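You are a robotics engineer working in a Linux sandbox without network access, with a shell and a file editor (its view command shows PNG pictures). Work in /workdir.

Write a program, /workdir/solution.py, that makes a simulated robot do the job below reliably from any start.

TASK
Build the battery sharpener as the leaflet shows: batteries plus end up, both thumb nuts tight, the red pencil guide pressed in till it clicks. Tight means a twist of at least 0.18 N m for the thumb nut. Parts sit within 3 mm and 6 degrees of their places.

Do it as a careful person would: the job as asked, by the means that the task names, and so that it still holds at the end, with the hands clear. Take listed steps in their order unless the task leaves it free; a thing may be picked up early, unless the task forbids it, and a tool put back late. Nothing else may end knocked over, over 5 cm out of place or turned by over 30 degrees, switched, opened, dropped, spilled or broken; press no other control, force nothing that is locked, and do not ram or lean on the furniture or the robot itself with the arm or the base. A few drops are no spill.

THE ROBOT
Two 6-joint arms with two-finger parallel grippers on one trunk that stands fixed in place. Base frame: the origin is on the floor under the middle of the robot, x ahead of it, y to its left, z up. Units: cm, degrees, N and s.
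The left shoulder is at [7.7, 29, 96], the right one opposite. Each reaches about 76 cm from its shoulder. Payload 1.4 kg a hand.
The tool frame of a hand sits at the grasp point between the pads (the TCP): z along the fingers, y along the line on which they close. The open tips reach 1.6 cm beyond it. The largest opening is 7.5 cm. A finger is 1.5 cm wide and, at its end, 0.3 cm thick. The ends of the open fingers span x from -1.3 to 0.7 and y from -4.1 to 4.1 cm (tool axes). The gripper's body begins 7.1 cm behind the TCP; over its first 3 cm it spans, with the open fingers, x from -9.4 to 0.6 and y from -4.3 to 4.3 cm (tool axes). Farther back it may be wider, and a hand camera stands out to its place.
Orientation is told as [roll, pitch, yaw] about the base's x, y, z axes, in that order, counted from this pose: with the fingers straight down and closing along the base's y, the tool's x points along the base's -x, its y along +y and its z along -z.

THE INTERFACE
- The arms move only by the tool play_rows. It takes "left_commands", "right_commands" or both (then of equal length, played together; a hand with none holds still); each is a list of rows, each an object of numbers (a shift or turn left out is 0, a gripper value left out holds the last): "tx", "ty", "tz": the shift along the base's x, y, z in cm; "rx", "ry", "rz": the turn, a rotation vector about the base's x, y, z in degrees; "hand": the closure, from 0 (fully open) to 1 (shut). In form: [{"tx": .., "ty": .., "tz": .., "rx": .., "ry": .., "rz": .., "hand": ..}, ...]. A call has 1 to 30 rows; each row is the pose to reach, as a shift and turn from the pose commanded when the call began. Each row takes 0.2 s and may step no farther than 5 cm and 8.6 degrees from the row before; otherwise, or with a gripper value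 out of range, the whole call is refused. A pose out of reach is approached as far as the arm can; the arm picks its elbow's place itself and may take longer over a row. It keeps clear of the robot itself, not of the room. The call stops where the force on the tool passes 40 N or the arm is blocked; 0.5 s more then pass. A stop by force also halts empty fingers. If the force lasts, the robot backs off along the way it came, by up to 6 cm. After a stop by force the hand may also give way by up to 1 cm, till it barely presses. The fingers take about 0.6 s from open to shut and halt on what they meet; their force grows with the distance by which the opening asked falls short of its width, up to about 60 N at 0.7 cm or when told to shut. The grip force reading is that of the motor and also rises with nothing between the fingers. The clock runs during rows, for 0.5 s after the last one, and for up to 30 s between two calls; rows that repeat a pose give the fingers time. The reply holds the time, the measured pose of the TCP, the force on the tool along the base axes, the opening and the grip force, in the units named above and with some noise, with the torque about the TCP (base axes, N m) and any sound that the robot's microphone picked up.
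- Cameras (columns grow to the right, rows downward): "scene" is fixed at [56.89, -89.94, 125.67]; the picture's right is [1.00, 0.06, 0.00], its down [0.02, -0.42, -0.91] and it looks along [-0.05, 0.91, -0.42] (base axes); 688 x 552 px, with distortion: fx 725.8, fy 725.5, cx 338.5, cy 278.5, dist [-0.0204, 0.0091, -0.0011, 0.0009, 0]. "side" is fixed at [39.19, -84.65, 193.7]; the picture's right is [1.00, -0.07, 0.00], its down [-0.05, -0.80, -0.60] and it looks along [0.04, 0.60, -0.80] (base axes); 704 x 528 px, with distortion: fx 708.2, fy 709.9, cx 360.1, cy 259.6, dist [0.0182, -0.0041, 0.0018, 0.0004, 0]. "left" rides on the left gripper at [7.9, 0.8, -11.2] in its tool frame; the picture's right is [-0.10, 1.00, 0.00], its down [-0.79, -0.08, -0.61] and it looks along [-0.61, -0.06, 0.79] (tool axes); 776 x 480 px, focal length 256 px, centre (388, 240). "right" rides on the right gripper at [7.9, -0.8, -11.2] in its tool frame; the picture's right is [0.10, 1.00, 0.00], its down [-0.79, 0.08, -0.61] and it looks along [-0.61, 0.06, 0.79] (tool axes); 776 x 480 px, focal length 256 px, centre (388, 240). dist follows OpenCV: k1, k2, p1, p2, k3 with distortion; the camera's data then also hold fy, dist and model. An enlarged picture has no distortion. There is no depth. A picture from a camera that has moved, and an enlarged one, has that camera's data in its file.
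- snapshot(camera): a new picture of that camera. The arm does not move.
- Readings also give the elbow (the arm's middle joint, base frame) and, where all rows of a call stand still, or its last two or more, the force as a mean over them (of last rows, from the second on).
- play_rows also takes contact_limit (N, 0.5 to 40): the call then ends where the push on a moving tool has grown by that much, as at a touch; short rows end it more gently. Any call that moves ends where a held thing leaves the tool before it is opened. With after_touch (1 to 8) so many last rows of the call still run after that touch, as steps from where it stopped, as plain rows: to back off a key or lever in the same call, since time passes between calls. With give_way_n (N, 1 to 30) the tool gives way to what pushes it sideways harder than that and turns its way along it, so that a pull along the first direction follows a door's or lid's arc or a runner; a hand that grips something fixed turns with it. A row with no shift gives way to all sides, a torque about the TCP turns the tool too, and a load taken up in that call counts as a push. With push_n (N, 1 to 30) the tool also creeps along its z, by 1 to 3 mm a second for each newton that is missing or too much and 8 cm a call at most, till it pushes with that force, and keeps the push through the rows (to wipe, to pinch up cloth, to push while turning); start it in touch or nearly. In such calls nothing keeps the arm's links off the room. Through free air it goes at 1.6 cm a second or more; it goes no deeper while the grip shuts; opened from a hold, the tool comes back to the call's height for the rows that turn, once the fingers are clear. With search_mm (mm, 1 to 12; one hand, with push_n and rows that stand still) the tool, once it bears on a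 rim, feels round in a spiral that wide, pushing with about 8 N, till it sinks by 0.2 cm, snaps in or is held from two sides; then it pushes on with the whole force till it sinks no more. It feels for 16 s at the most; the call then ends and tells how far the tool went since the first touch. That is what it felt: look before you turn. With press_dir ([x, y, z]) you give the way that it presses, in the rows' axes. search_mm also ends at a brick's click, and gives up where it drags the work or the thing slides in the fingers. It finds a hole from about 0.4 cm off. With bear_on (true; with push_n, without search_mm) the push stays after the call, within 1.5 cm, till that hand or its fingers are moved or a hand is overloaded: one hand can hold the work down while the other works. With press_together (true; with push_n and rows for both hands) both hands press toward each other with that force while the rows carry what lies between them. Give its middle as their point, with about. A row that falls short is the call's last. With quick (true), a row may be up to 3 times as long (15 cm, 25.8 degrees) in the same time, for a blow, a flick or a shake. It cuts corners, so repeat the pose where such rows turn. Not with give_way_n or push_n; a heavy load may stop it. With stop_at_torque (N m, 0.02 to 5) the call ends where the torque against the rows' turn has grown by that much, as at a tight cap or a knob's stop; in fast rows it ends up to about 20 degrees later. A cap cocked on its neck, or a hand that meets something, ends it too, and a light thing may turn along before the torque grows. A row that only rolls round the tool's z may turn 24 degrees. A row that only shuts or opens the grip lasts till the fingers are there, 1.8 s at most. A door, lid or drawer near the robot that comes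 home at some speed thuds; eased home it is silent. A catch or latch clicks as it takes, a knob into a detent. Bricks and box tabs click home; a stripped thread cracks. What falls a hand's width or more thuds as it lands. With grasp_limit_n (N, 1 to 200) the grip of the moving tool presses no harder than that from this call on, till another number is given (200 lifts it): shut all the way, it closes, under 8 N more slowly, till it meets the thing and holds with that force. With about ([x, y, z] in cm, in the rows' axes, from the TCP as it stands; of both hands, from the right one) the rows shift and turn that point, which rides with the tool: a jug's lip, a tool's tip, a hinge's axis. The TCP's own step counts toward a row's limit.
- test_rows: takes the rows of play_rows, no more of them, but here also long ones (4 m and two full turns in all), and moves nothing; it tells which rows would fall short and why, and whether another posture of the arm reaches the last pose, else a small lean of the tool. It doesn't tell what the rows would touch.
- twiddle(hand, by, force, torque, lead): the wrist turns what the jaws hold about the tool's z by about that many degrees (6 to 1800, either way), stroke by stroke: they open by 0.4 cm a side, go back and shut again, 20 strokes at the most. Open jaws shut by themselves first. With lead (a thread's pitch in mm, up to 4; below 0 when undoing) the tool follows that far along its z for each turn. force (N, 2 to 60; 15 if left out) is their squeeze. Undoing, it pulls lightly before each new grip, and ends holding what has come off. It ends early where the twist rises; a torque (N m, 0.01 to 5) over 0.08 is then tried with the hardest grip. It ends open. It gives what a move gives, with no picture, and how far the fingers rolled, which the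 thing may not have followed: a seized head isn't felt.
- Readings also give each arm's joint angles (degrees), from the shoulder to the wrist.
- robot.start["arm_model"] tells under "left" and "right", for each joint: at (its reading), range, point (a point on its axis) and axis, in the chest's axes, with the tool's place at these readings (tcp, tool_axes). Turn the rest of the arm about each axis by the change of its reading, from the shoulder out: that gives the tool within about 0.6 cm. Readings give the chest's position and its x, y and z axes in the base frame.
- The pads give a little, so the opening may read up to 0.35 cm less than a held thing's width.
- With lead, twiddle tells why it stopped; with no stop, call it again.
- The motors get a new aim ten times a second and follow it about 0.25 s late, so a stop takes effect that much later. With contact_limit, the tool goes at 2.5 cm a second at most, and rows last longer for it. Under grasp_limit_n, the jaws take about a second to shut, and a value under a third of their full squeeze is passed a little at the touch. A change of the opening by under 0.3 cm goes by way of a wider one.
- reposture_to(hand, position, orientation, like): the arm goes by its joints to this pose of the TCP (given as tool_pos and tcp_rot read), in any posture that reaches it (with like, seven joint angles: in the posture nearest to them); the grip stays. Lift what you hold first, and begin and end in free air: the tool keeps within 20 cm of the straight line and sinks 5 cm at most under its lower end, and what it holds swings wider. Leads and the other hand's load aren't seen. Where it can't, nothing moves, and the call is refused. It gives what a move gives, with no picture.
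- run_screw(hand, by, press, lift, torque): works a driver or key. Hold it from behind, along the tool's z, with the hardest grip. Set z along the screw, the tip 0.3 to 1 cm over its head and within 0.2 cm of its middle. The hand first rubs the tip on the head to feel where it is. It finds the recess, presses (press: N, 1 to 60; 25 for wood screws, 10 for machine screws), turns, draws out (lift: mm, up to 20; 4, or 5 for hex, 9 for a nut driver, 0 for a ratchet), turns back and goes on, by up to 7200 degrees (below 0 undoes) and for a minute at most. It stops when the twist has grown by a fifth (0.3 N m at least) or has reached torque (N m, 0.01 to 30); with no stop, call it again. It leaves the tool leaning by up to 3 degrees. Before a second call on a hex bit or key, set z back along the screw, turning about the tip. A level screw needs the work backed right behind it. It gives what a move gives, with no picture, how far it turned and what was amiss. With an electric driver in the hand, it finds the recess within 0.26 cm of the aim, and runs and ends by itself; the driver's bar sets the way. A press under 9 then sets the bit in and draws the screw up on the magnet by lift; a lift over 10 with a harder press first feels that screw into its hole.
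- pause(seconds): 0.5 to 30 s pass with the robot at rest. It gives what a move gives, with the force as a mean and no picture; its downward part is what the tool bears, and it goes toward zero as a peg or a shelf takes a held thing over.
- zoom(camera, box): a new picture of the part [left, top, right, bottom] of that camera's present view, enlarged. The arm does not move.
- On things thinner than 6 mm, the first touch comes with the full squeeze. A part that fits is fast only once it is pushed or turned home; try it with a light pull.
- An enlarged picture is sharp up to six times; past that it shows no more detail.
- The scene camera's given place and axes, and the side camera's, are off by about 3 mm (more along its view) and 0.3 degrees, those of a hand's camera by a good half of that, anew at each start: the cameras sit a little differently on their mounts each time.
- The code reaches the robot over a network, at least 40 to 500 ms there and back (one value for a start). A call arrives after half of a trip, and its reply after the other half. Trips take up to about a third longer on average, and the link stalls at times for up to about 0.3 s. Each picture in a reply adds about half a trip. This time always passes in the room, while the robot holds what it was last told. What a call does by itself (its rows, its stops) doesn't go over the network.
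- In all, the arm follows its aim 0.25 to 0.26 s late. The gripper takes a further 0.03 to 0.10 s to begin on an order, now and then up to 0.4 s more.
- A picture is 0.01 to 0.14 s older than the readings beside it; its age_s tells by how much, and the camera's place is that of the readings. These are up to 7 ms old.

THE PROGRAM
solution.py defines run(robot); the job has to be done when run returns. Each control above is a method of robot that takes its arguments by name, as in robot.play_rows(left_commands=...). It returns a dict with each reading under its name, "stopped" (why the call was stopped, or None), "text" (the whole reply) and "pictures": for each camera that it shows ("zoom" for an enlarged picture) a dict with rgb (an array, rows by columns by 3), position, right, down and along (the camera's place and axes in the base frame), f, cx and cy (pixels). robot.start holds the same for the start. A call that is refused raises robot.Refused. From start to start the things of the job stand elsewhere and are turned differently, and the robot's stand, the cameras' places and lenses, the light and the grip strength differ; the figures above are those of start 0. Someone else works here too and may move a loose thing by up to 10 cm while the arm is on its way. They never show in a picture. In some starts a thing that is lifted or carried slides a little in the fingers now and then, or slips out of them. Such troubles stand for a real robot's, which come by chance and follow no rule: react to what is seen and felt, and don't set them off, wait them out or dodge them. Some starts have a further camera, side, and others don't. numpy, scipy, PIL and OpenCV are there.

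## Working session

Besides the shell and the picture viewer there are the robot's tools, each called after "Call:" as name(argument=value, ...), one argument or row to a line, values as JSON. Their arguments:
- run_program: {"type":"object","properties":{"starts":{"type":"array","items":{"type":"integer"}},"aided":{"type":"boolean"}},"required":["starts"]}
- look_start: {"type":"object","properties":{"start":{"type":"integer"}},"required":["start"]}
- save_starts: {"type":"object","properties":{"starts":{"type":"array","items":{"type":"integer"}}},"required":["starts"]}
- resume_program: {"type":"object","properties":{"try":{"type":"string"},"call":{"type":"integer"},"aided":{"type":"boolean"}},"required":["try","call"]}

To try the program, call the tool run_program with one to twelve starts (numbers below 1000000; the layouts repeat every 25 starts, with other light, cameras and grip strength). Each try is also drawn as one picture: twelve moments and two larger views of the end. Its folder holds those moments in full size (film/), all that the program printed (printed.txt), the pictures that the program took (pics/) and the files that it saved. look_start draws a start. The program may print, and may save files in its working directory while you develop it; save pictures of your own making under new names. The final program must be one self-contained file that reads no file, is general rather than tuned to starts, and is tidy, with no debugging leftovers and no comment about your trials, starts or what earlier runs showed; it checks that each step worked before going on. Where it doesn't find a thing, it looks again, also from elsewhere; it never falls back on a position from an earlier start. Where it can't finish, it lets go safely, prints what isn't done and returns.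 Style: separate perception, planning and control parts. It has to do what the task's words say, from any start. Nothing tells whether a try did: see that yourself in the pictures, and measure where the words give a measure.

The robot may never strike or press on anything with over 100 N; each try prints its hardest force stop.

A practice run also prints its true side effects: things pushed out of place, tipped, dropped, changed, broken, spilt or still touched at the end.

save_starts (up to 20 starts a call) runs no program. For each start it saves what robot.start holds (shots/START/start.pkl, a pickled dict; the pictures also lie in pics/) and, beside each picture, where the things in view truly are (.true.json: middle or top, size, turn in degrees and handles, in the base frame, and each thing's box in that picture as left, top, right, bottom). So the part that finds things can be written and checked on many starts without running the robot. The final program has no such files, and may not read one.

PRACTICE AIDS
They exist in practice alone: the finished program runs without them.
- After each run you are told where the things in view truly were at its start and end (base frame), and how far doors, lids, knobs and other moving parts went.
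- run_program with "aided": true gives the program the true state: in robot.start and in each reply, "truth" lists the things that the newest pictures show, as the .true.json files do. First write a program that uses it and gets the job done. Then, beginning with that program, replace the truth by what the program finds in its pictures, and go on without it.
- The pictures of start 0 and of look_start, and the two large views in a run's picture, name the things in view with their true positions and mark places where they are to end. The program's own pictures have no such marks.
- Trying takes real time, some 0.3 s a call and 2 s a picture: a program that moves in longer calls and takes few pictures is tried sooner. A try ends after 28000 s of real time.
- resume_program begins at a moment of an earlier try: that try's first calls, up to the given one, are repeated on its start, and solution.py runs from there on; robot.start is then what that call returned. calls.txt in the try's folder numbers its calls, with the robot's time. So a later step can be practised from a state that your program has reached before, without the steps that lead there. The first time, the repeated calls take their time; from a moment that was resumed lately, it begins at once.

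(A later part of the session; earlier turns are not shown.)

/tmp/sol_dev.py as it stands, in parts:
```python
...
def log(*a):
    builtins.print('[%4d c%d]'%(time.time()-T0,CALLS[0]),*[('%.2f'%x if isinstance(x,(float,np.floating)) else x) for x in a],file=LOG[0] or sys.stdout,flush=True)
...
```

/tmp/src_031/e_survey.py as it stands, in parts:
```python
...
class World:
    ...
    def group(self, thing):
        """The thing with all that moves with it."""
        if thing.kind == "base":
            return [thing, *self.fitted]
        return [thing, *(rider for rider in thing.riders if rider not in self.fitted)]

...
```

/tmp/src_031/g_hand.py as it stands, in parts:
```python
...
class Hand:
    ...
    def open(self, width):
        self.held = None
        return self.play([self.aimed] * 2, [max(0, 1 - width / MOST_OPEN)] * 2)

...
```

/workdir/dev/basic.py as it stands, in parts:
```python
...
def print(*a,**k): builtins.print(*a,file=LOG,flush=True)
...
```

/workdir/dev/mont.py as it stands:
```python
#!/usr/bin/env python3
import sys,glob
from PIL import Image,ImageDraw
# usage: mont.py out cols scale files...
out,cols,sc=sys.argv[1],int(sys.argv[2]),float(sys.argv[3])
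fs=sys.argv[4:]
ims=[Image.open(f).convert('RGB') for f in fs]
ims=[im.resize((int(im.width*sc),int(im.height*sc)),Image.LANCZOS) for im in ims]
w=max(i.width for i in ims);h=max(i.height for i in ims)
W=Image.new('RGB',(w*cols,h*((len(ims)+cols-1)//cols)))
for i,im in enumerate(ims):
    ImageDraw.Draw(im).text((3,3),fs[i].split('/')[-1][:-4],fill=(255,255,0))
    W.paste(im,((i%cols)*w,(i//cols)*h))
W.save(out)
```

View /tmp/m.png

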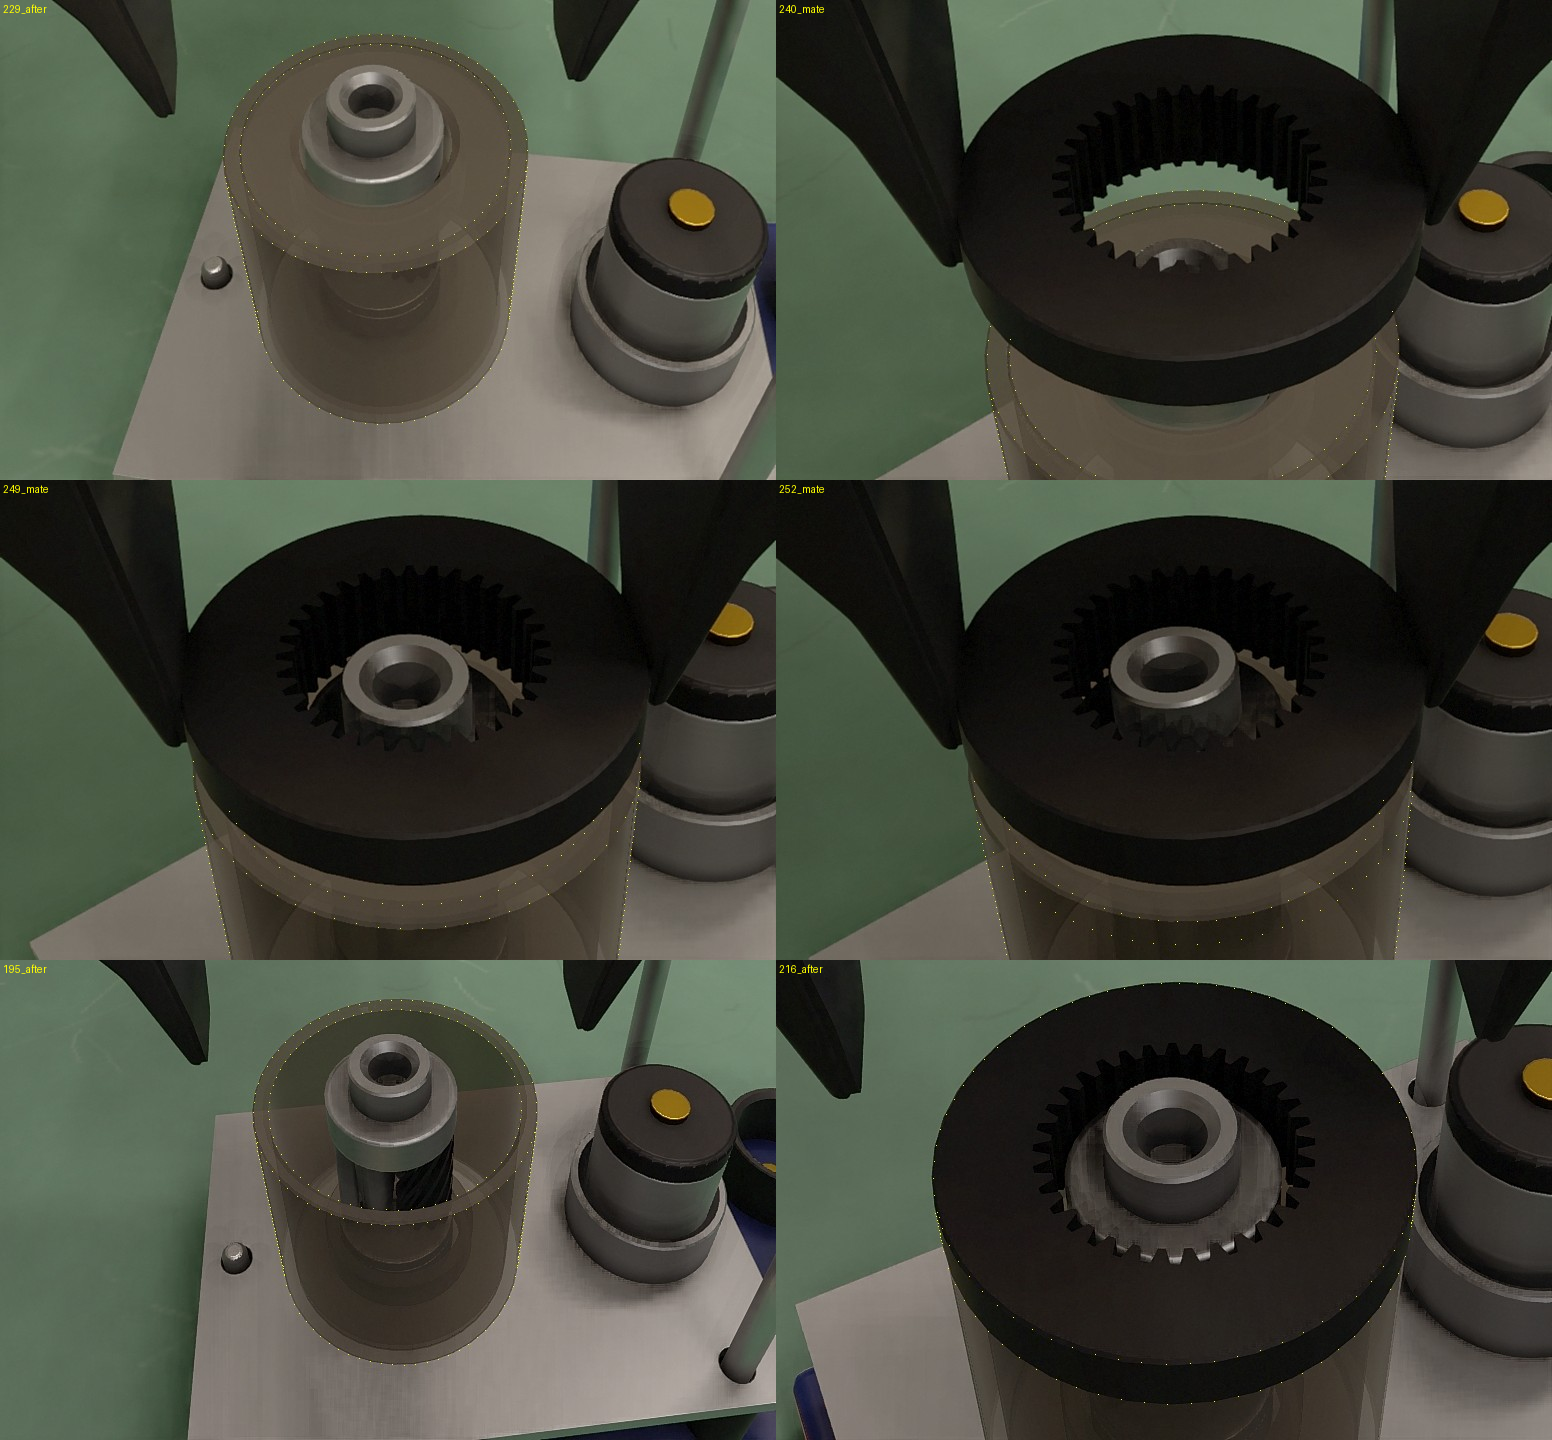

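```bash
cd /workdir; sed -n 60,270p src/e_survey.py; sed -n 250,350p src/g_hand.py
```

```text
        if thing.at(pose).fallen:
            rest = min(rests_of(thing.kind), key=lambda rest: abs(rest.lean - pose.lean))
            self.put(thing, upright((*thing.at(pose).middle[:2], self.table), heading(pose.R[:, 2])) @ rest)
        else:
            self.put(thing, upright((*pose.p[:2], self.table if thing in self.standing else thing.pose.p[2]), pose.yaw))

    def lose(self, thing, pose):
        """Notes that a thing has fallen from this pose."""
        for body in self.things:
            body.riders = [rider for rider in body.riders if rider is not thing]
        self.fitted = [body for body in self.fitted if body is not thing]
        self.stand(thing, pose)

    def foreseen(self, pose, steps):
        """The world as it would be with the base at this pose and these first steps done."""
        then, used = copy.copy(self), {"base", *(step.kind for step in steps)}
        then.fitted = [Body(step.kind, pose @ Pose(step.seat)) for step in steps]
        then.things = [self.base.at(pose), *then.fitted, *(thing for thing in self.things if thing.kind not in used)]
        return then

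    def edge_room(self, points):
        """How far inside the table's edge the outermost of the points lies."""
        return -beyond(self.table_edges, points).max()

    @property
    def missing(self):
        """The kinds, one for each piece, that haven't been found."""
        return list((Counter(INVENTORY) - Counter(thing.kind for thing in self.things)).elements())

    def find_missing(self, views):
        for kind in self.missing:
            model = COMPANIONS.get(kind, [Body(kind, Pose())])
            pose, score = locate(views, model, self.things, self.table, self.table_edges)
            SCORES.append((kind, round(float(score), 2)))  # dev
            if score > PRESENT:
                first, *first.riders = placed(model, pose)
                self.things += [first, *first.riders]

    def seek(self, views, thing):
        """For each way in which a thing may rest, its presence at its likeliest pose on the table, and that pose."""
        group, spot = self.group(thing), upright((*thing.middle[:2], self.table), thing.pose.yaw)
        models = [[thing.at(rest)] for rest in rests_of(thing.kind)] if thing.kind in FALLEN else [placed(group, spot.inverse())]
        for model in models:
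            pose, score = locate(views, model, self.bodies([*group, BEAM]), self.table, self.table_edges, spot.p)
            log("seek", thing.kind, model[0].pose.lean, "->", score, spot.p, pose.p, pose.yaw)  # dev
            yield score, pose @ model[0].pose

    def find_moved(self, views, suspect):
        """Seeks the suspect, and whatever else isn't seen in its place; tells which things stay lost."""
        lost = []
        for thing in self.standing:
            group = self.group(thing)
            score, weight = presence(views, group, self.bodies([*group, BEAM]), self.table)
            if suspect in group or (weight > 0.4 and score < PRESENT + 0.06):
                log("doubt", thing.kind, score, weight)  # dev
                better, pose = max(self.seek(views, thing), key=lambda found: found[0] - 0.03 * thing.at(found[1]).fallen)
                if better > max(PRESENT, score + 0.03):
                    self.put(thing, pose)
                elif score < PRESENT:
                    lost.append(thing)
        if suspect and suspect not in self.standing + self.fitted[:-1] and not lost:
            score, weight = presence(views, [suspect], self.bodies([suspect, BEAM]), self.table)
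            log("carried", suspect.kind, score, weight)  # dev
            if weight > 0.4 and score < 0.35:
                self.lose(suspect, suspect.pose)
                return self.find_moved(views, suspect)
        return lost

    def find_rest(self, views, thing):
        """Finds from close views, by paints and edges, how a thing stands or lies; tells whether they show it at all."""
        others, poses = self.bodies([thing]), [pose for score, pose in self.seek(views, thing) if score > PRESENT - 0.06]
        poses += [pose.moved(np.r_[np.zeros(3), np.pi * UP], thing.at(pose).middle) for pose in poses if 40 < pose.lean < 170]

        def likeliness(pose):
            seen = [sight([view], [thing.at(pose)], others, ROUGHLY, 1.0) for view in views]
            score = np.average([one.quality + paint_match(view, [thing.at(one.pose)], others, self.table, 0.1)[0]
                                for view, one in zip(views, seen)], weights=[0.1 + one.count ** 0.5 for one in seen])
            log("rest", thing.kind, pose.lean, heading(pose.R[:, 2]), thing.at(pose).middle, score, np.array([one.quality for one in seen]))  # dev
            return score

        scores = [likeliness(pose) for pose in poses]
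        there = max(scores, default=0) > 2 * PRESENT
        if there:
            self.put(thing, poses[np.argmax(scores)])
        return there
SCORES = []  # dev


def register(view, world, seed):
    """The camera's pose near the supposed one that best lays the things' paints on its picture (a random search)."""
    chance, marks = np.random.default_rng(seed), []
    for thing in world.standing:
        corners = Body(thing.kind, Pose()).corners
        points = thing.pose(chance.uniform(corners.min(0), corners.max(0), (400, 3)))
        marks.append((points[contains(thing, points)][:16], evidence_of(view, [thing]) + 0.3, ball_round(thing.kind)[1] ** 0.5))
    points = chance.permutation(cells_at(world.table)[beyond(world.table_edges, CELLS) < -1])[:400]
    marks.append((points[~hidden_from(view.pose.p, points, world.bodies())], likeness(view, "table") - 1, 8.0))
    spread = np.repeat((0.6, np.radians(4)), 3)
    best, width = np.zeros(6), np.eye(6)
    for blur in (8, 6, 4, 3, 2, 1.5, 1.5):
        trials = best + chance.normal(size=(800, 6)) @ width.T
        axes = Rotation.from_rotvec(trials[:, 3:] * spread[3:]).as_matrix() @ view.pose.R
        scores = -0.03 * (trials ** 2).sum(1)
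        for points, image, weight in marks:
            local = (points - view.pose.p - (trials * spread)[:, None, :3]) @ axes
            pixels = view.focal * local[..., :2] / np.maximum(local[..., 2:], 1) + view.centre - 0.5
            values = pick_pixels(cv2.GaussianBlur(image * unscreened(view), (0, 0), blur), pixels) * view.shows(pixels, local[..., 2])
            scores += weight * values.mean(1)
        elite = trials[np.argsort(-scores)[:40]]
        best, width = elite.mean(0), np.linalg.cholesky(1.5 * np.cov(elite.T))
    return view.pose.moved(best * spread)


class Shot:
    """A view in a survey, from a fixed camera or from that of a hand."""

    def __init__(self, view, hand=None):
        self.view, self.hand, self.chain, self.read = view, hand, hand and hand.chain, hand and hand.read
        self.told, self.sightings = view.pose, {}
        self.spread = np.repeat((0.12, np.radians(0.25)) if hand else (0.3, np.radians(0.3)), 3)

    def expected(self, errors=None):
        return self.chain.true_pose(self.read, errors) @ self.hand.mount if self.hand else self.told

    def sensitivity(self):
        """How the camera moves with each of the chain's errors."""
        pose, steps = self.expected(), 1e-4 * np.eye(len(self.chain.errors))
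        return np.transpose([pose.twist_to(self.expected(self.chain.errors + step)) / 1e-4 for step in steps])

    def measure(self, world, radius):
        """Notes where the view shows each thing relative to the camera, and how surely; tells the share that it found."""
        self.sightings, due = {}, 0
        for thing in world.standing:
            group = world.group(thing)
            others = world.bodies(group)
            match, weight = paint_match(self.view, group, others, world.table, radius)
            due += weight >= 0.15
            if match < 0.5 or weight < 0.15:
                continue
            seen = sight([self.view], [body for body in group if body.shape.edges], others, ROUGHLY, radius)
            if seen.quality > 0.35 and seen.count > 8:
                spin = 0.005 if thing.kind in TURNED_PARTS else 1e3
                floor = information_of((0.05, 0.05, 0.05, 0.01, 0.01, spin), thing.pose.R if thing.fallen else np.eye(3))
                information = seen.information - seen.information @ np.linalg.solve(seen.information + floor, seen.information)
                self.sightings[thing] = self.view.pose.inverse() @ seen.pose, information
        return len(self.sightings) / (due + 0.5)

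    def find_bearings(self, world):
        """Measures a new view; where that finds little, the camera is taken to be far off and its pose is sought."""
        best = self.measure(world, 1.5), self.view.pose, self.sightings
        for attempt in range(3 if self.chain else 0):
            if best[0] > 0.75:
                break
            self.view.place(self.told)
            self.view.place(register(self.view, world, attempt))
            best = max(best, (self.measure(world, 1.5), self.view.pose, self.sightings), key=lambda one: len(one[2]))
        self.view.place(best[1])
        self.sightings = best[2]


def adjust(world, shots, chains):
    """Moves the things, the cameras and the chains' errors so that all sightings agree (Gauss-Newton).

    Without chains, the table's height stays too.
    """
    things = world.standing
    sizes = [1] + [3] * len(things) + [len(Chain.USUAL_ERRORS)] * len(chains) + [6] * len(shots)
    slots = {key: np.arange(end - size, end) for key, size, end in zip(["table", *things, *chains, *shots], sizes, np.cumsum(sizes))}
    for tolerance in (300, 100, 30, 10, 10):
        normal, pull = np.zeros((sum(sizes), sum(sizes))), np.zeros(sum(sizes))

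        def add(columns, slopes, miss, information):
            normal[np.ix_(columns, columns)] += slopes.T @ information @ slopes
            pull[columns] -= slopes.T @ information @ miss

        if chains:
            add(slots["table"], np.eye(1), np.array([world.table - TABLE_HEIGHT]), np.eye(1) / 0.3 ** 2)
        else:
            add(slots["table"], np.eye(1), np.zeros(1), np.eye(1) * 1e8)
        for thing in things:
            add(slots[thing], np.eye(3), np.zeros(3), np.diag([0.1, 0.1, 10]))
        for chain in chains:
            add(slots[chain], np.eye(len(chain.errors)), chain.errors - chain.USUAL_ERRORS, np.diag(chain.ERROR_SPREAD ** -2))
        for shot in shots:
            camera, columns, slopes = shot.view.pose, slots[shot], np.eye(6)
            if shot.chain in chains:
                columns, slopes = np.r_[columns, slots[shot.chain]], np.c_[slopes, -shot.sensitivity]
            add(columns, slopes, shot.expected().twist_to(camera), np.diag(shot.spread ** -2))
            for thing, (local, information) in shot.sightings.items():
                seen = camera @ local
                miss = thing.pose.twist_to(seen)
                if thing.kind not in TURNED_PARTS:
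                    miss[3:] = np.cross(thing.pose.R[:, 2], seen.R[:, 2])
                lever = np.eye(6)
                lever[:3, 3:] = np.cross(seen.p - camera.p, np.eye(3))
                add(np.r_[slots[shot], slots[thing], slots["table"]], np.c_[lever, -np.eye(6)[:, [0, 1, 5, 2]]], miss,
                    information / (1 + miss @ information @ miss / tolerance))
                MISS[id(shot), id(thing)] = miss @ information @ miss, thing.kind, miss.reshape(2, 3) @ thing.pose.R, np.diag(information)  # dev
        step = np.linalg.solve(normal, pull)
        world.table += step[0]
        for thing in things:
            x, y, yaw = step[slots[thing]]
            world.put(thing, thing.pose.moved(np.array([x, y, step[0], 0, 0, yaw])))
        for chain in chains:
            chain.errors = chain.errors + step[slots[chain]]
        for shot in shots:
            shot.view.place(shot.view.pose.moved(step[slots[shot]]))
MISS = {}  # dev
        hand.park()

    def table_marks(self, middle, radius):
        points = cells_at(self.world.table + 1)[::8, ::8].reshape(-1, 3)
        near = points[np.linalg.norm((points - middle)[:, :2], axis=1) < radius]
        on_top = beyond(self.world.table_edges, near) < 2
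        return near[on_top] if on_top.any() else near

    def take_in(self, shots, shot):
        shots.append(shot)
        shot.find_bearings(self.world)
        adjust(self.world, shots, [hand.chain for hand in self.hands])
        shot.measure(self.world, 0.5)
        adjust(self.world, shots, [hand.chain for hand in self.hands])
        log("shot", shot.hand.side, len(shot.sightings), shot.told.twist_to(shot.view.pose) * [1, 1, 1, 57, 57, 57], show("shot", shot.view, [b for b in self.world.things if b.shape.edges]))  # dev

    def take_stock(self, shots):
        """Finds the table and all things on it anew."""
        world, views = self.world, [shot.view for shot in shots]
        world.table_edges, world.things = find_table(views, world.table), []
        world.find_missing(views)
        for radius in (1.5, 0.6):
            for shot in shots:
                shot.measure(world, radius)
            adjust(world, shots, [hand.chain for hand in self.hands])
        log("stock", world.missing, SCORES[-18:], show("stock", shots[0].view, [b for b in self.world.things if b.shape.edges]))  # dev

    def survey(self):
        """Finds the things, and measures on them how the hands differ from their readings."""
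        world = self.world
        for hand in self.hands:
            hand.park()
            hand.find_mount()
        shots = self.fixed_shots()
        self.take_stock(shots)
        for hand in self.hands:
            self.take_in(shots, self.hand_shot(hand))
        for _ in range(3):
            middle = np.median([thing.pose.p for thing in world.things] or [(50, 0, 0)], axis=0)
            for hand in self.hands:
                for shot in self.tour(shots, hand, self.table_marks(middle, 42), 2, self.HIGH):
                    self.take_in(shots, shot)
            self.take_stock(shots)
            if not world.missing:
                break
        if {"base", "hood", "leaflet"} & set(world.missing):
            raise Setback(f"can't find the {', '.join(world.missing)}")
        for hand in self.hands:
            marks = np.array([thing.pose(UP * (thing.height + 0.1)) for thing in world.things if thing.kind in GRIPS])
            for shot in self.tour(shots, hand, marks, 5, self.LOW):
                self.take_in(shots, shot)
        world.find_missing([shot.view for shot in shots])
        self.cameras = {name: shot.view for name, shot in zip(self.cameras, shots)}
        log("WORLD", world.table, [(t.kind, *map(float, t.pose.p[:2].round(1)), round(t.pose.yaw)) for t in world.things])  # dev

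    def inspect(self, shots, thing):
        """Looks closely at a thing that may have fallen over; tells whether it is there at all."""
        around = thing.middle + 4.5 * np.r_[np.eye(3), -np.eye(3)]
        hand = min(self.hands, key=lambda hand: np.linalg.norm(hand.chain.foot - thing.middle))
        close = [Shot(view) for view in self.fixed_zooms(around)]
        for _ in self.tour(shots, hand, thing.corners[thing.corners[:, 2] > thing.middle[2]], 3, self.LOW):
            close.append(Shot(hand.look(around), hand))
        keep("inspect", self.world, [shot.view for shot in shots], [shot.view for shot in close], thing)  # dev
        shots += close
        there = self.world.find_rest([shot.view for shot in close], thing)
        log("inspect", thing.kind, thing.pose.lean, thing.middle, [show("inspect", shot.view, [thing], self.world.things) for shot in close])  # dev
        return there

    def look_again(self, suspect=None):
        """Makes sure of where everything stands, above all the suspect; what isn't found is sought from further places."""
        world = self.world
        for hand in sorted(self.hands, key=lambda hand: hand.pose.p[2]):
            hand.park()
        shots = self.fixed_shots() + [self.hand_shot(hand) for hand in self.hands]
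        lost, inspected = [suspect] if suspect else [], []
        for radius in (13, 25, 45):
            middle, radius = (lost[0].pose.p, radius) if lost else (world.base.pose.p, 45)
            hands = sorted(self.hands, key=lambda hand: np.linalg.norm(hand.chain.foot - middle))[:1 if radius < 20 else 2]
            for hand in hands if lost or world.missing else []:
                shots += self.tour(shots, hand, self.table_marks(middle, radius), 2, self.HIGH)
            world.find_missing([shot.view for shot in shots])
            before = {thing: thing.pose for thing in world.things}
            lost = world.find_moved([shot.view for shot in shots], suspect)
            for thing in world.standing:
                doubtful = thing.fallen or (thing is suspect and thing.kind in FALLEN)
                if doubtful and thing not in lost + inspected:
                    if self.inspect(shots, thing):
                        inspected.append(thing)
                    else:
                        world.stand(thing, before[thing])
                        lost.append(thing)
            if not lost and not world.missing:
                break
        for radius in (1.5, 0.6):
            for shot in shots:
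                shot.measure(world, radius)
            adjust(world, shots, [])
        log("AGAIN", [t.kind for t in lost], world.missing, [show("again", shot.view, [b for b in self.world.things if b.shape.edges]) for shot in shots[:4]])  # dev
```

```bash
cd /workdir; grep -E "\] seek" runs/02[6-9]*/log.txt runs/03*/log.txt | sed -E 's/runs\///; s/\/log.txt:\[ *[0-9]+//; s/\] seek//' | awk '{k=$1" "$2; s=""; for(i=3;i<=NF;i++){ if($i ~ /^\[/) break; s=s" "$i}; if(k!=p){printf "\n%s", k; p=k}; printf " |%s (%s)", s, $NF}' | cut -c1-230; ls runs/031_start107/ov | sed -n 172,198p | tr '\n' ' '
```

```text
026_start10 c514 | hood 0.00 -> 0.83 (-100.00)
026_start13 c505 | battery 0.00 -> 0.46 (0.00) | battery 90.00 -> 0.69 (-120.00)
026_start13 c520 | battery 0.00 -> 0.47 (0.00) | battery 90.00 -> 0.69 (-120.00)
026_start14 c142 | drive gear 0.00 -> 0.88 (0.00) | drive gear 127.00 -> 0.83 (0.00)
026_start14 c157 | drive gear 0.00 -> 0.86 (0.00) | drive gear 127.00 -> 0.79 (40.00)
026_start15 c148 | spacer 0.00 -> 0.76 (0.00) | spacer 90.00 -> 0.74 (90.00)
026_start15 c163 | spacer 0.00 -> 0.89 (0.00) | spacer 90.00 -> 0.83 (-60.00)
026_start16 c909 | pencil guide 0.00 -> 0.74 (0.00) | pencil guide 65.00 -> 0.75 (-10.00) | pencil guide 90.00 -> 0.75 (-20.00) | pencil guide 180.00 -> 0.73 (0.00)
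026_start16 c924 | pencil guide 0.00 -> 0.81 (0.00) | pencil guide 65.00 -> 0.80 (-50.00) | pencil guide 90.00 -> 0.80 (90.00) | pencil guide 180.00 -> 0.79 (0.00)
026_start16 c930 | pencil guide 0.00 -> 0.74 (0.00) | pencil guide 65.00 -> 0.75 (-10.00) | pencil guide 90.00 -> 0.75 (-20.00) | pencil guide 180.00 -> 0.73 (0.00)
026_start16 c945 | pencil guide 0.00 -> 0.81 (0.00) | pencil guide 65.00 -> 0.80 (-50.00) | pencil guide 90.00 -> 0.80 (90.00) | pencil guide 180.00 -> 0.80 (0.00)
026_start16 c951 | pencil guide 0.00 -> 0.74 (0.00) | pencil guide 65.00 -> 0.75 (-10.00) | pencil guide 90.00 -> 0.75 (-20.00) | pencil guide 180.00 -> 0.73 (0.00)
026_start16 c966 | pencil guide 0.00 -> 0.81 (0.00) | pencil guide 65.00 -> 0.80 (-50.00) | pencil guide 90.00 -> 0.80 (90.00) | pencil guide 180.00 -> 0.80 (0.00)
026_start16 c972 | pencil guide 0.00 -> 0.74 (0.00) | pencil guide 65.00 -> 0.75 (10.00) | pencil guide 90.00 -> 0.75 (-20.00) | pencil guide 180.00 -> 0.73 (0.00)
026_start16 c987 | pencil guide 0.00 -> 0.81 (0.00) | pencil guide 65.00 -> 0.81 (-50.00) | pencil guide 90.00 -> 0.80 (90.00) | pencil guide 180.00 -> 0.80 (0.00)
026_start18 c264 | gear deck 0.00 -> 0.91 (-80.00)
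026_start18 c332 | cutter head 0.00 -> 0.52 (0.00) | cutter head 90.00 -> 0.58 (-40.00)
026_start18 c347 | cutter head 0.00 -> 0.54 (0.00) | cutter head 90.00 -> 0.59 (-10.00)
026_start18 c360 | cutter head 0.00 -> 0.53 (0.00) | cutter head 90.00 -> 0.61 (140.00)
026_start18 c375 | cutter head 0.00 -> 0.56 (0.00) | cutter head 90.00 -> 0.57 (-20.00)
026_start18 c388 | cutter head 0.00 -> 0.55 (0.00) | cutter head 90.00 -> 0.61 (140.00)
026_start18 c403 | cutter head 0.00 -> 0.52 (0.00) | cutter head 90.00 -> 0.55 (-10.00)
028_start20 c364 | cutter head 0.00 -> 0.77 (0.00) | cutter head 90.00 -> 0.67 (-80.00)
028_start20 c379 | cutter head 0.00 -> 0.62 (0.00) | cutter head 90.00 -> 0.62 (-30.00)
028_start20 c394 | cutter head 0.00 -> 0.63 (0.00) | cutter head 90.00 -> 0.62 (-40.00)
028_start20 c409 | cutter head 0.00 -> 0.61 (0.00) | cutter head 90.00 -> 0.66 (30.00)
028_start20 c423 | cutter head 0.00 -> 0.63 (0.00) | cutter head 90.00 -> 0.60 (-20.00)
028_start20 c438 | cutter head 0.00 -> 0.64 (0.00) | cutter head 90.00 -> 0.66 (140.00)
028_start20 c458 | cutter head 0.00 -> 0.76 (0.00) | cutter head 90.00 -> 0.68 (100.00)
028_start20 c473 | cutter head 0.00 -> 0.62 (0.00) | cutter head 90.00 -> 0.62 (-30.00)
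028_start20 c488 | cutter head 0.00 -> 0.62 (0.00) | cutter head 90.00 -> 0.62 (-20.00)
028_start20 c503 | cutter head 0.00 -> 0.56 (0.00) | cutter head 90.00 -> 0.59 (0.00)
028_start20 c517 | cutter head 0.00 -> 0.63 (0.00) | cutter head 90.00 -> 0.63 (-30.00)
028_start20 c532 | cutter head 0.00 -> 0.60 (0.00) | cutter head 90.00 -> 0.62 (-60.00)
028_start20 c552 | cutter head 0.00 -> 0.76 (0.00) | cutter head 90.00 -> 0.68 (100.00)
028_start20 c567 | cutter head 0.00 -> 0.63 (0.00) | cutter head 90.00 -> 0.61 (-30.00)
028_start20 c582 | cutter head 0.00 -> 0.63 (0.00) | cutter head 90.00 -> 0.62 (-20.00)
028_start20 c597 | cutter head 0.00 -> 0.67 (0.00) | cutter head 90.00 -> 0.66 (30.00)
028_start20 c611 | cutter head 0.00 -> 0.63 (0.00) | cutter head 90.00 -> 0.61 (-60.00)
028_start20 c626 | cutter head 0.00 -> 0.62 (0.00) | cutter head 90.00 -> 0.62 (-40.00)
028_start20 c646 | cutter head 0.00 -> 0.76 (0.00) | cutter head 90.00 -> 0.68 (100.00)
028_start20 c661 | cutter head 0.00 -> 0.63 (0.00) | cutter head 90.00 -> 0.61 (-10.00)
028_start20 c676 | cutter head 0.00 -> 0.63 (0.00) | cutter head 90.00 -> 0.62 (-10.00)
028_start20 c691 | cutter head 0.00 -> 0.66 (0.00) | cutter head 90.00 -> 0.64 (60.00)
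028_start21 c323 | cutter head 0.00 -> 0.64 (0.00) | cutter head 90.00 -> 0.66 (100.00)
028_start21 c338 | cutter head 0.00 -> 0.64 (0.00) | cutter head 90.00 -> 0.77 (110.00)
028_start21 c353 | cutter head 0.00 -> 0.61 (0.00) | cutter head 90.00 -> 0.68 (-60.00)
028_start21 c369 | cutter head 0.00 -> 0.60 (0.00) | cutter head 90.00 -> 0.67 (-140.00)
028_start21 c384 | cutter head 0.00 -> 0.60 (0.00) | cutter head 90.00 -> 0.68 (-60.00)
028_start21 c399 | cutter head 0.00 -> 0.59 (0.00) | cutter head 90.00 -> 0.72 (0.00)
028_start21 c417 | cutter head 0.00 -> 0.61 (0.00) | cutter head 90.00 -> 0.70 (100.00)
028_start21 c432 | cutter head 0.00 -> 0.63 (0.00) | cutter head 90.00 -> 0.70 (-30.00)
028_start21 c447 | cutter head 0.00 -> 0.63 (0.00) | cutter head 90.00 -> 0.73 (90.00)
028_start21 c462 | cutter head 0.00 -> 0.62 (0.00) | cutter head 90.00 -> 0.75 (-30.00)
028_start21 c477 | cutter head 0.00 -> 0.65 (0.00) | cutter head 90.00 -> 0.75 (-30.00)
028_start21 c488 | cutter head 0.00 -> 0.68 (0.00) | cutter head 90.00 -> 0.71 (150.00)
028_start21 c506 | cutter head 0.00 -> 0.62 (0.00) | cutter head 90.00 -> 0.69 (-80.00)
028_start21 c521 | cutter head 0.00 -> 0.63 (0.00) | cutter head 90.00 -> 0.71 (-30.00)
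028_start21 c536 | cutter head 0.00 -> 0.63 (0.00) | cutter head 90.00 -> 0.70 (90.00)
028_start21 c551 | cutter head 0.00 -> 0.61 (0.00) | cutter head 90.00 -> 0.75 (-30.00)
028_start21 c566 | cutter head 0.00 -> 0.65 (0.00) | cutter head 90.00 -> 0.77 (-30.00)
028_start21 c573 | cutter head 0.00 -> 0.66 (0.00) | cutter head 90.00 -> 0.71 (-30.00)
028_start21 c593 | cutter head 0.00 -> 0.53 (0.00) | cutter head 90.00 -> 0.66 (-80.00)
028_start21 c608 | cutter head 0.00 -> 0.62 (0.00) | cutter head 90.00 -> 0.65 (-60.00)
028_start21 c623 | cutter head 0.00 -> 0.59 (0.00) | cutter head 90.00 -> 0.70 (100.00)
028_start21 c638 | cutter head 0.00 -> 0.60 (0.00) | cutter head 90.00 -> 0.74 (100.00)
028_start21 c653 | cutter head 0.00 -> 0.60 (0.00) | cutter head 90.00 -> 0.72 (90.00)
028_start21 c668 | cutter head 0.00 -> 0.54 (0.00) | cutter head 90.00 -> 0.68 (-60.00)
028_start23 c710 | thumb nut 0.00 -> 0.82 (0.00) | thumb nut 90.00 -> 0.81 (30.00) | thumb nut 180.00 -> 0.82 (0.00)
028_start23 c725 | thumb nut 0.00 -> 0.82 (0.00) | thumb nut 90.00 -> 0.81 (90.00) | thumb nut 180.00 -> 0.82 (0.00)
028_start24 c87 | base 0.00 -> 0.74 (-80.00)
028_start24 c126 | idler gear 0.00 -> 0.84 (0.00) | idler gear 130.00 -> 0.83 (70.00) | idler gear 180.00 -> 0.84 (0.00)
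028_start24 c141 | idler gear 0.00 -> 0.83 (0.00) | idler gear 130.00 -> 0.82 (-50.00) | idler gear 180.00 -> 0.83 (0.00)
028_start43 c261 | gear deck 0.00 -> 0.90 (-50.00)
030_start51 c373 | base 0.94 -> 0.78 (-113.22)
030_start53 c474 | battery 0.00 -> 0.82 (0.00) | battery 90.00 -> 0.67 (-10.00)
030_start53 c488 | battery 0.00 -> 0.76 (0.00) | battery 90.00 -> 0.49 (-90.00)
030_start55 c455 | battery 0.00 -> 0.48 (0.00) | battery 90.00 -> 0.68 (-60.00)
030_start55 c470 | battery 0.00 -> 0.48 (0.00) | battery 90.00 -> 0.72 (-60.00)
030_start55 c798 | base 0.37 -> 0.79 (-89.13)
030_start56 c386 | ring gear 0.00 -> 0.86 (0.00)
030_start56 c737 | thumb nut 0.00 -> 0.82 (0.00) | thumb nut 90.00 -> 0.82 (-60.00) | thumb nut 180.00 -> 0.83 (0.00)
030_start56 c751 | thumb nut 0.00 -> 0.79 (0.00) | thumb nut 90.00 -> 0.51 (60.00) | thumb nut 180.00 -> 0.79 (0.00)
030_start57 c208 | spacer 0.00 -> 0.81 (0.00) | spacer 90.00 -> 0.79 (60.00)
030_start57 c222 | spacer 0.00 -> 0.89 (0.00) | spacer 90.00 -> 0.72 (0.00)
030_start57 c854 | hood 0.00 -> 0.81 (-92.28)
030_start70 c113 | idler gear 0.00 -> 0.82 (0.00) | idler gear 130.00 -> 0.81 (40.00) | idler gear 180.00 -> 0.81 (0.00)
030_start70 c127 | idler gear 0.00 -> 0.81 (0.00) | idler gear 130.00 -> 0.62 (10.00) | idler gear 180.00 -> 0.81 (0.00)
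030_start71 c388 | ring gear 0.00 -> 0.85 (0.00)
030_start71 c583 | thumb nut 0.00 -> 0.83 (0.00) | thumb nut 90.00 -> 0.82 (-30.00) | thumb nut 180.00 -> 0.83 (0.00)
030_start71 c597 | thumb nut 0.00 -> 0.85 (0.00) | thumb nut 90.00 -> 0.57 (160.00) | thumb nut 180.00 -> 0.85 (0.00)
031_start107 c416 | shavings cup 0.00 -> 0.88 (0.00) | shavings cup 90.00 -> 0.85 (0.00) | shavings cup 180.00 -> 0.88 (0.00)
031_start107 c430 | shavings cup 0.00 -> 0.88 (0.00) | shavings cup 90.00 -> 0.66 (180.00) | shavings cup 180.00 -> 0.88 (0.00)
031_start107 c671 | ring gear 0.00 -> 0.86 (0.00)
031_start107 c805 | ring gear 0.00 -> 0.86 (0.00)
031_start107 c932 | ring gear 0.00 -> 0.85 (0.00)
031_start107 c1058 | ring gear 0.00 -> 0.85 (0.00)
031_start113 c240 | spacer 0.00 -> 0.80 (0.00) | spacer 90.00 -> 0.78 (60.00)
031_start113 c254 | spacer 0.00 -> 0.87 (0.00) | spacer 90.00 -> 0.70 (-90.00)
031_start116 c879 | pencil guide 0.00 -> 0.77 (0.00) | pencil guide 65.00 -> 0.76 (110.00) | pencil guide 90.00 -> 0.73 (90.00) | pencil guide 180.00 -> 0.76 (0.00)
031_start116 c893 | pencil guide 0.00 -> 0.86 (0.00) | pencil guide 65.00 -> 0.62 (-100.00) | pencil guide 90.00 -> 0.59 (90.00) | pencil guide 180.00 -> 0.84 (0.00)
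031_start118 c584 | thumb nut 0.00 -> 0.79 (0.00) | thumb nut 90.00 -> 0.79 (60.00) | thumb nut 180.00 -> 0.79 (0.00)
031_start118 c598 | thumb nut 0.00 -> 0.82 (0.00) | thumb nut 90.00 -> 0.68 (90.00) | thumb nut 180.00 -> 0.82 (0.00)
172_stand_shavings_cup.jpg 173_inspect.jpg 174_inspect.jpg 175_inspect.jpg 176_inspect.jpg 177_again.jpg 178_again.jpg 179_again.jpg 180_again.jpg 181_stand_shavings_cup.jpg 182_stand_shavings_cup.jpg 183_held_shavings_cup.jpg 184_held_shavings_cup.jpg 185_stand_shavings_cup.jpg 186_stand_shavings_cup.jpg 187_stand_shavings_cup.jpg 188_held_shavings_cup.jpg 189_held_shavings_cup.jpg 190_stand_shavings_cup.jpg 191_stand_shavings_cup.jpg 192_stand_shavings_cup.jpg 193_held_shavings_cup.jpg 194_held_shavings_cup.jpg 195_stand_shavings_cup.jpg 196_stand_shavings_cup.jpg 197_stand_shavings_cup.jpg 198_held_shavings_cup.jpg 
```

```bash
cd /workdir; python3 - <<'E'
import glob,re
from collections import defaultdict
for f in sorted(glob.glob('runs/02[3-9]*/log.txt')+glob.glob('runs/03*/log.txt')):
    D=defaultdict(dict)
    for l in open(f):
        m=re.search(r'c(\d+)\] rest ([a-z ]+) (\S+) \S+ \[.*?\] (\S+)',l)
        if m and m.group(2) not in('cutter head',): d=D[m.group(1),m.group(2)];k=int(float(m.group(3))+.5);d[k]=max(d.get(k,0),float(m.group(4)))
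    for k,d in list(D.items())[:2]: print(f.split('/')[1],k[1],d)
E
cd runs/031_start107/ov; python3 /workdir/dev/mont.py /tmp/m.png 2 1 174_inspect.jpg 181_stand*.jpg 185_stand*.jpg 187_stand*.jpg 190_stand*.jpg 191_stand*.jpg; ls ../pics | grep -E "^4[0-9][0-9].*png" | tr '\n' ' '; ls /workdir/runs/*/*.pkl /workdir/runs/*/*/*.pkl 2>/dev/null | head -30
```

```text
025_start0 battery {90: 1.4}
025_start0 spacer {0: 0.99, 90: 1.52}
025_start4 thumb nut {0: 1.54, 90: 0.96, 180: 1.48}
025_start4 pencil guide {0: 1.75, 65: 1.16, 90: 1.1, 180: 1.42}
026_start13 battery {90: 1.42}
026_start14 drive gear {0: 1.64, 127: 0.91}
026_start15 spacer {0: 1.7, 90: 1.18}
026_start16 pencil guide {0: 1.64, 65: 1.03, 90: 1.13, 180: 1.31}
026_start16 pencil guide {0: 1.65, 65: 1.05, 90: 1.12, 180: 1.31}
028_start23 thumb nut {0: 1.54, 90: 1.03, 180: 1.5}
028_start24 idler gear {0: 1.67, 130: 1.05, 180: 1.44}
030_start53 battery {0: 1.3}
030_start55 battery {90: 1.46}
030_start56 thumb nut {0: 1.43, 90: 1.01, 180: 1.51}
030_start57 spacer {0: 1.73, 90: 1.18}
030_start70 idler gear {0: 1.62, 130: 1.09, 180: 1.48}
030_start71 thumb nut {0: 1.59, 90: 1.1, 180: 1.55}
031_start107 shavings cup {0: 1.61, 90: 1.19, 180: 1.76}
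031_start113 spacer {0: 1.68, 90: 1.25}
031_start116 pencil guide {0: 1.73, 65: 1.16, 90: 1.14, 180: 1.4}
031_start118 thumb nut {0: 1.53, 90: 1.21, 180: 1.48}
400_zoom.png 402_zoom.png 403_zoom.png 407_zoom.png 408_zoom.png 411_zoom.png 414_zoom.png 418_zoom.png 421_zoom.png 422_zoom.png 424_zoom.png 425_zoom.png 428_zoom.png 429_zoom.png 431_zoom.png 432_zoom.png 434_zoom.png 435_zoom.png 437_zoom.png 438_zoom.png 441_zoom.png 442_zoom.png 447_zoom.png 453_scene.png 454_left.png 455_right.png 458_right.png 461_right.png 463_zoom.png 466_right.png 467_zoom.png 470_right.png 471_zoom.png 475_right.png 476_zoom.png 480_zoom.png 485_zoom.png 489_zoom.png 492_zoom.png 497_zoom.png /workdir/runs/020_start1/survey.pkl
/workdir/runs/021_start0/survey.pkl
/workdir/runs/021_start10/survey.pkl
/workdir/runs/021_start2/survey.pkl
/workdir/runs/021_start3/survey.pkl
/workdir/runs/021_start4/survey.pkl
/workdir/runs/021_start8/survey.pkl
/workdir/runs/021_start9/survey.pkl
/workdir/runs/025_start0/inspect_022.pkl
/workdir/runs/025_start0/inspect_045.pkl
/workdir/runs/025_start0/inspect_063.pkl
/workdir/runs/025_start4/inspect_043.pkl
/workdir/runs/025_start4/inspect_054.pkl
/workdir/runs/026_start13/inspect_212.pkl
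/workdir/runs/026_start14/inspect_042.pkl
/workdir/runs/026_start15/inspect_049.pkl
/workdir/runs/026_start16/inspect_346.pkl
/workdir/runs/026_start16/inspect_356.pkl
/workdir/runs/026_start16/inspect_366.pkl
/workdir/runs/026_start16/inspect_376.pkl
/workdir/runs/026_start18/inspect_123.pkl
/workdir/runs/026_start18/inspect_133.pkl
/workdir/runs/026_start18/inspect_143.pkl
/workdir/runs/029_start20/survey.pkl
/workdir/runs/029_start21/survey.pkl
/workdir/runs/029_start27/survey.pkl
/workdir/runs/029_start30/survey.pkl
/workdir/runs/029_start33/survey.pkl
/workdir/runs/029_start36/survey.pkl
/workdir/runs/029_start45/survey.pkl
```

View /tmp/m.png

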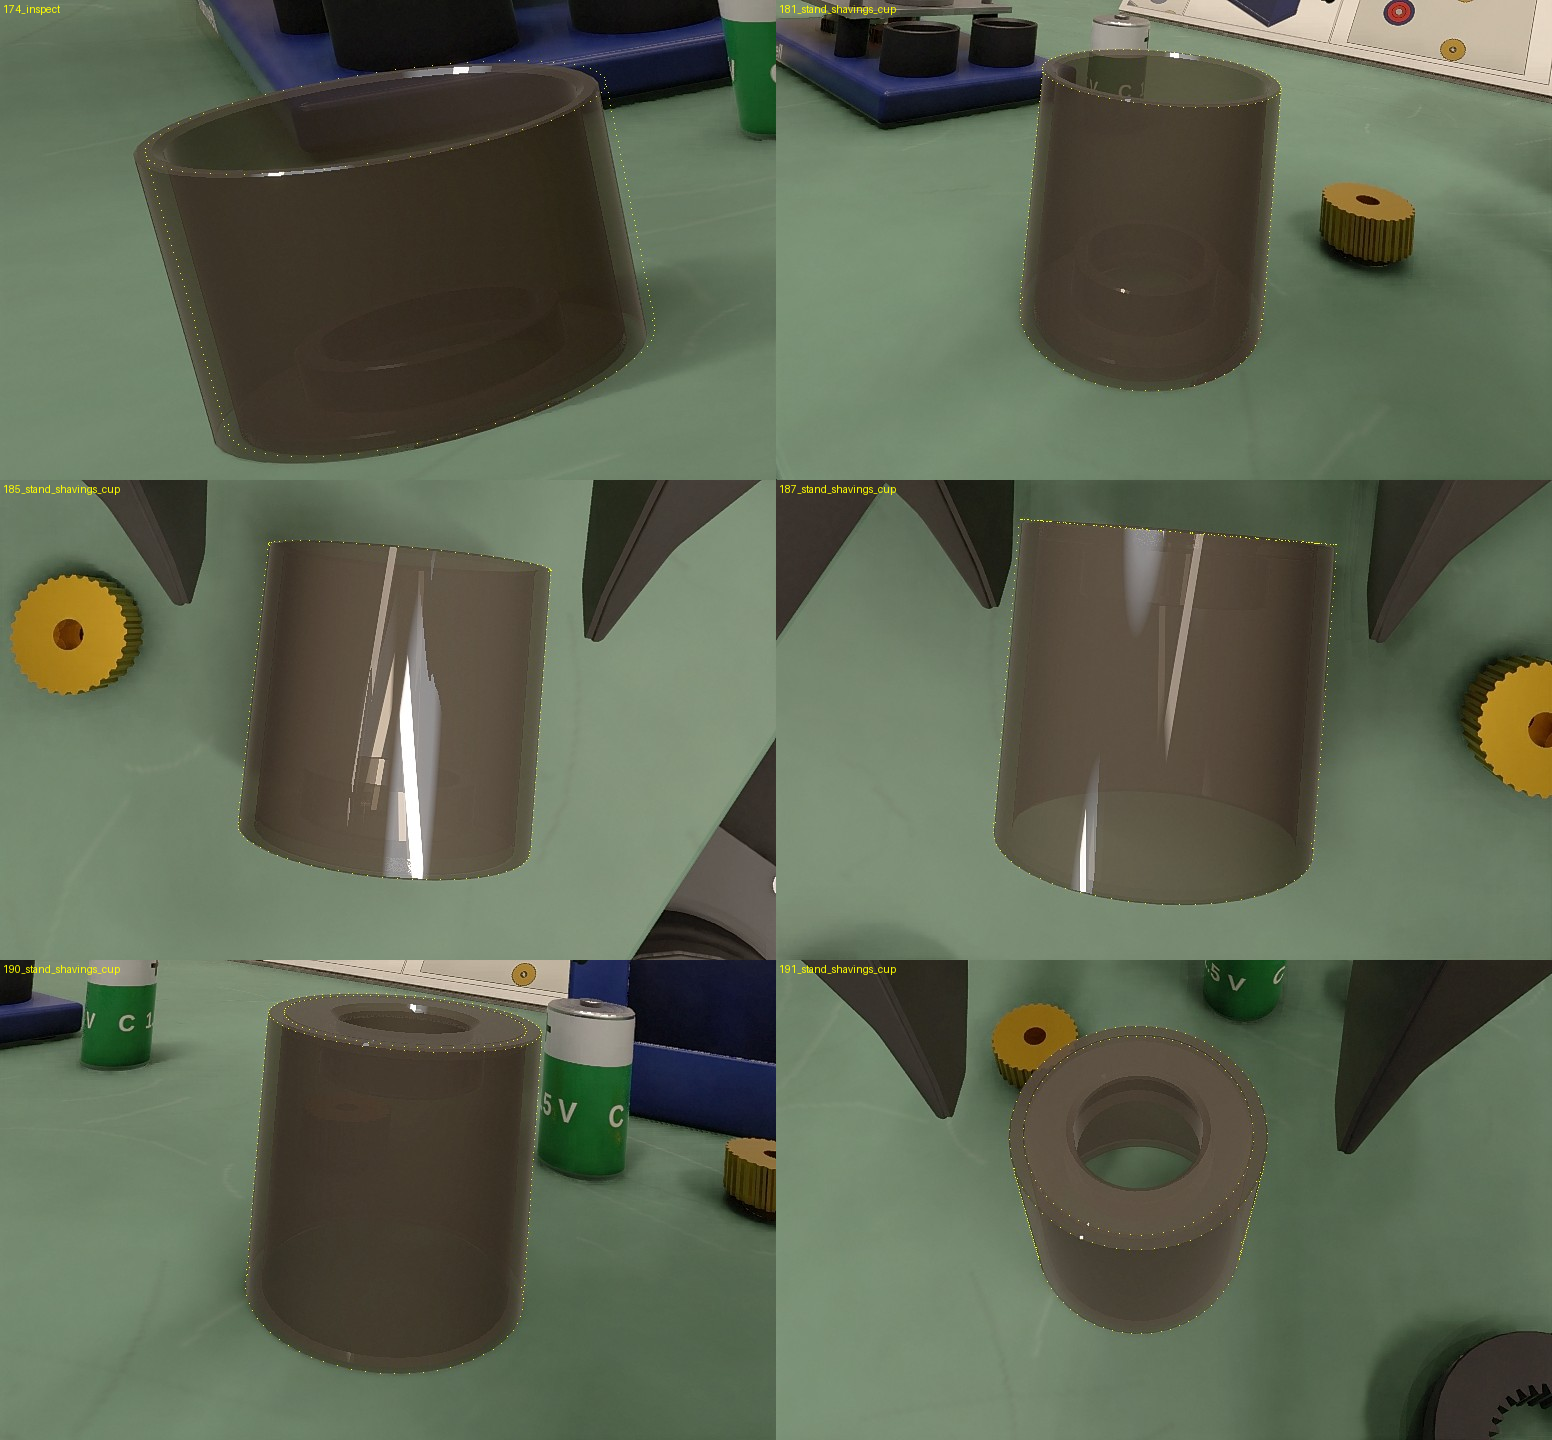

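```bash
cd /workdir/runs/030_start56; n=$(grep -n "c737" log.txt | head -1 | cut -d: -f1); sed -n "$((n-14)),$((n+120))p" log.txt | grep -E "==|AFTER|SETBACK|AGAIN|####|standing|inspect" | cut -c1-150; cd ov; python3 /workdir/dev/mont.py /tmp/m.png 3 0.66 $(ls *stand_thumb*.jpg | head -8) $(ls *after.jpg | tail -1)
```

```text
[2428 c721] SETBACK the thumb nut slipped out of the hand
[2431 c723] SETBACK! the thumb nut slipped out of the hand
[2503 c751] inspect thumb nut 180.00 [ 50.5  -30.    74.51] [306, 307, 308, 309]
[2506 c751] AGAIN [] [] [310, 311, 312, 313]
[2506 c751] ######## fit the thumb nut
[2510 c751] == right thumb nut [ 41.87 -26.14  75.14] 95.00 right 14.10 [ 0. 55.] [-60. -30.]
[2526 c754] standing thumb nut q 0.59 163 shift [-0.25  0.1  -0.38] lean 179.24 314
[2530 c757] standing thumb nut q 0.57 188 shift [-0.13 -0.   -0.18] lean 177.63 315
[2557 c768] standing thumb nut q 0.54 220 shift [ 0.32 -0.08  0.12] lean 89.55 318
[2567 c768] == right thumb nut [ 46.74 -22.5   75.01] 90.00 right 11.36 [-60.   0.] [0. 0.]
[2580 c771] standing thumb nut q 0.67 217 shift [0.08 0.05 0.01] lean 89.56 319
[2583 c774] standing thumb nut q 0.78 225 shift [-0.04 -0.    0.03] lean 89.68 320
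[2605 c785] standing thumb nut q 0.72 218 shift [0.02 0.25 0.05] lean 89.58 323
[2613 c785] == right thumb nut [ 43.25 -25.5   74.08] 20.00 right 6.78 [ 0. 55.] [  0. -15.]
[2624 c788] standing thumb nut q 0.76 222 shift [-0.46 -0.12 -0.29] lean 88.80 324
[2628 c791] standing thumb nut q 0.53 222 shift [-0.12 -0.14 -0.33] lean 90.19 325
[2652 c802] standing thumb nut q 0.78 212 shift [ 0.35 -0.01  0.03] lean 0.41 328
[2655 c802] == thumb nut direct right 1.66 [21.  7.] [41.  7.] 0.55
[2662 c805] standing thumb nut q 0.81 208 shift [ 0.04 -0.03  0.02] lean 0.53 329
[2667 c808] standing thumb nut q 0.82 223 shift [-0.02 -0.04 -0.03] lean 0.48 330
[2732 c827] AFTER thumb nut 0.85 0.78 216 [-0.06  0.04  0.06] 341
[2732 c827] ######## tighten that thumb nut
```

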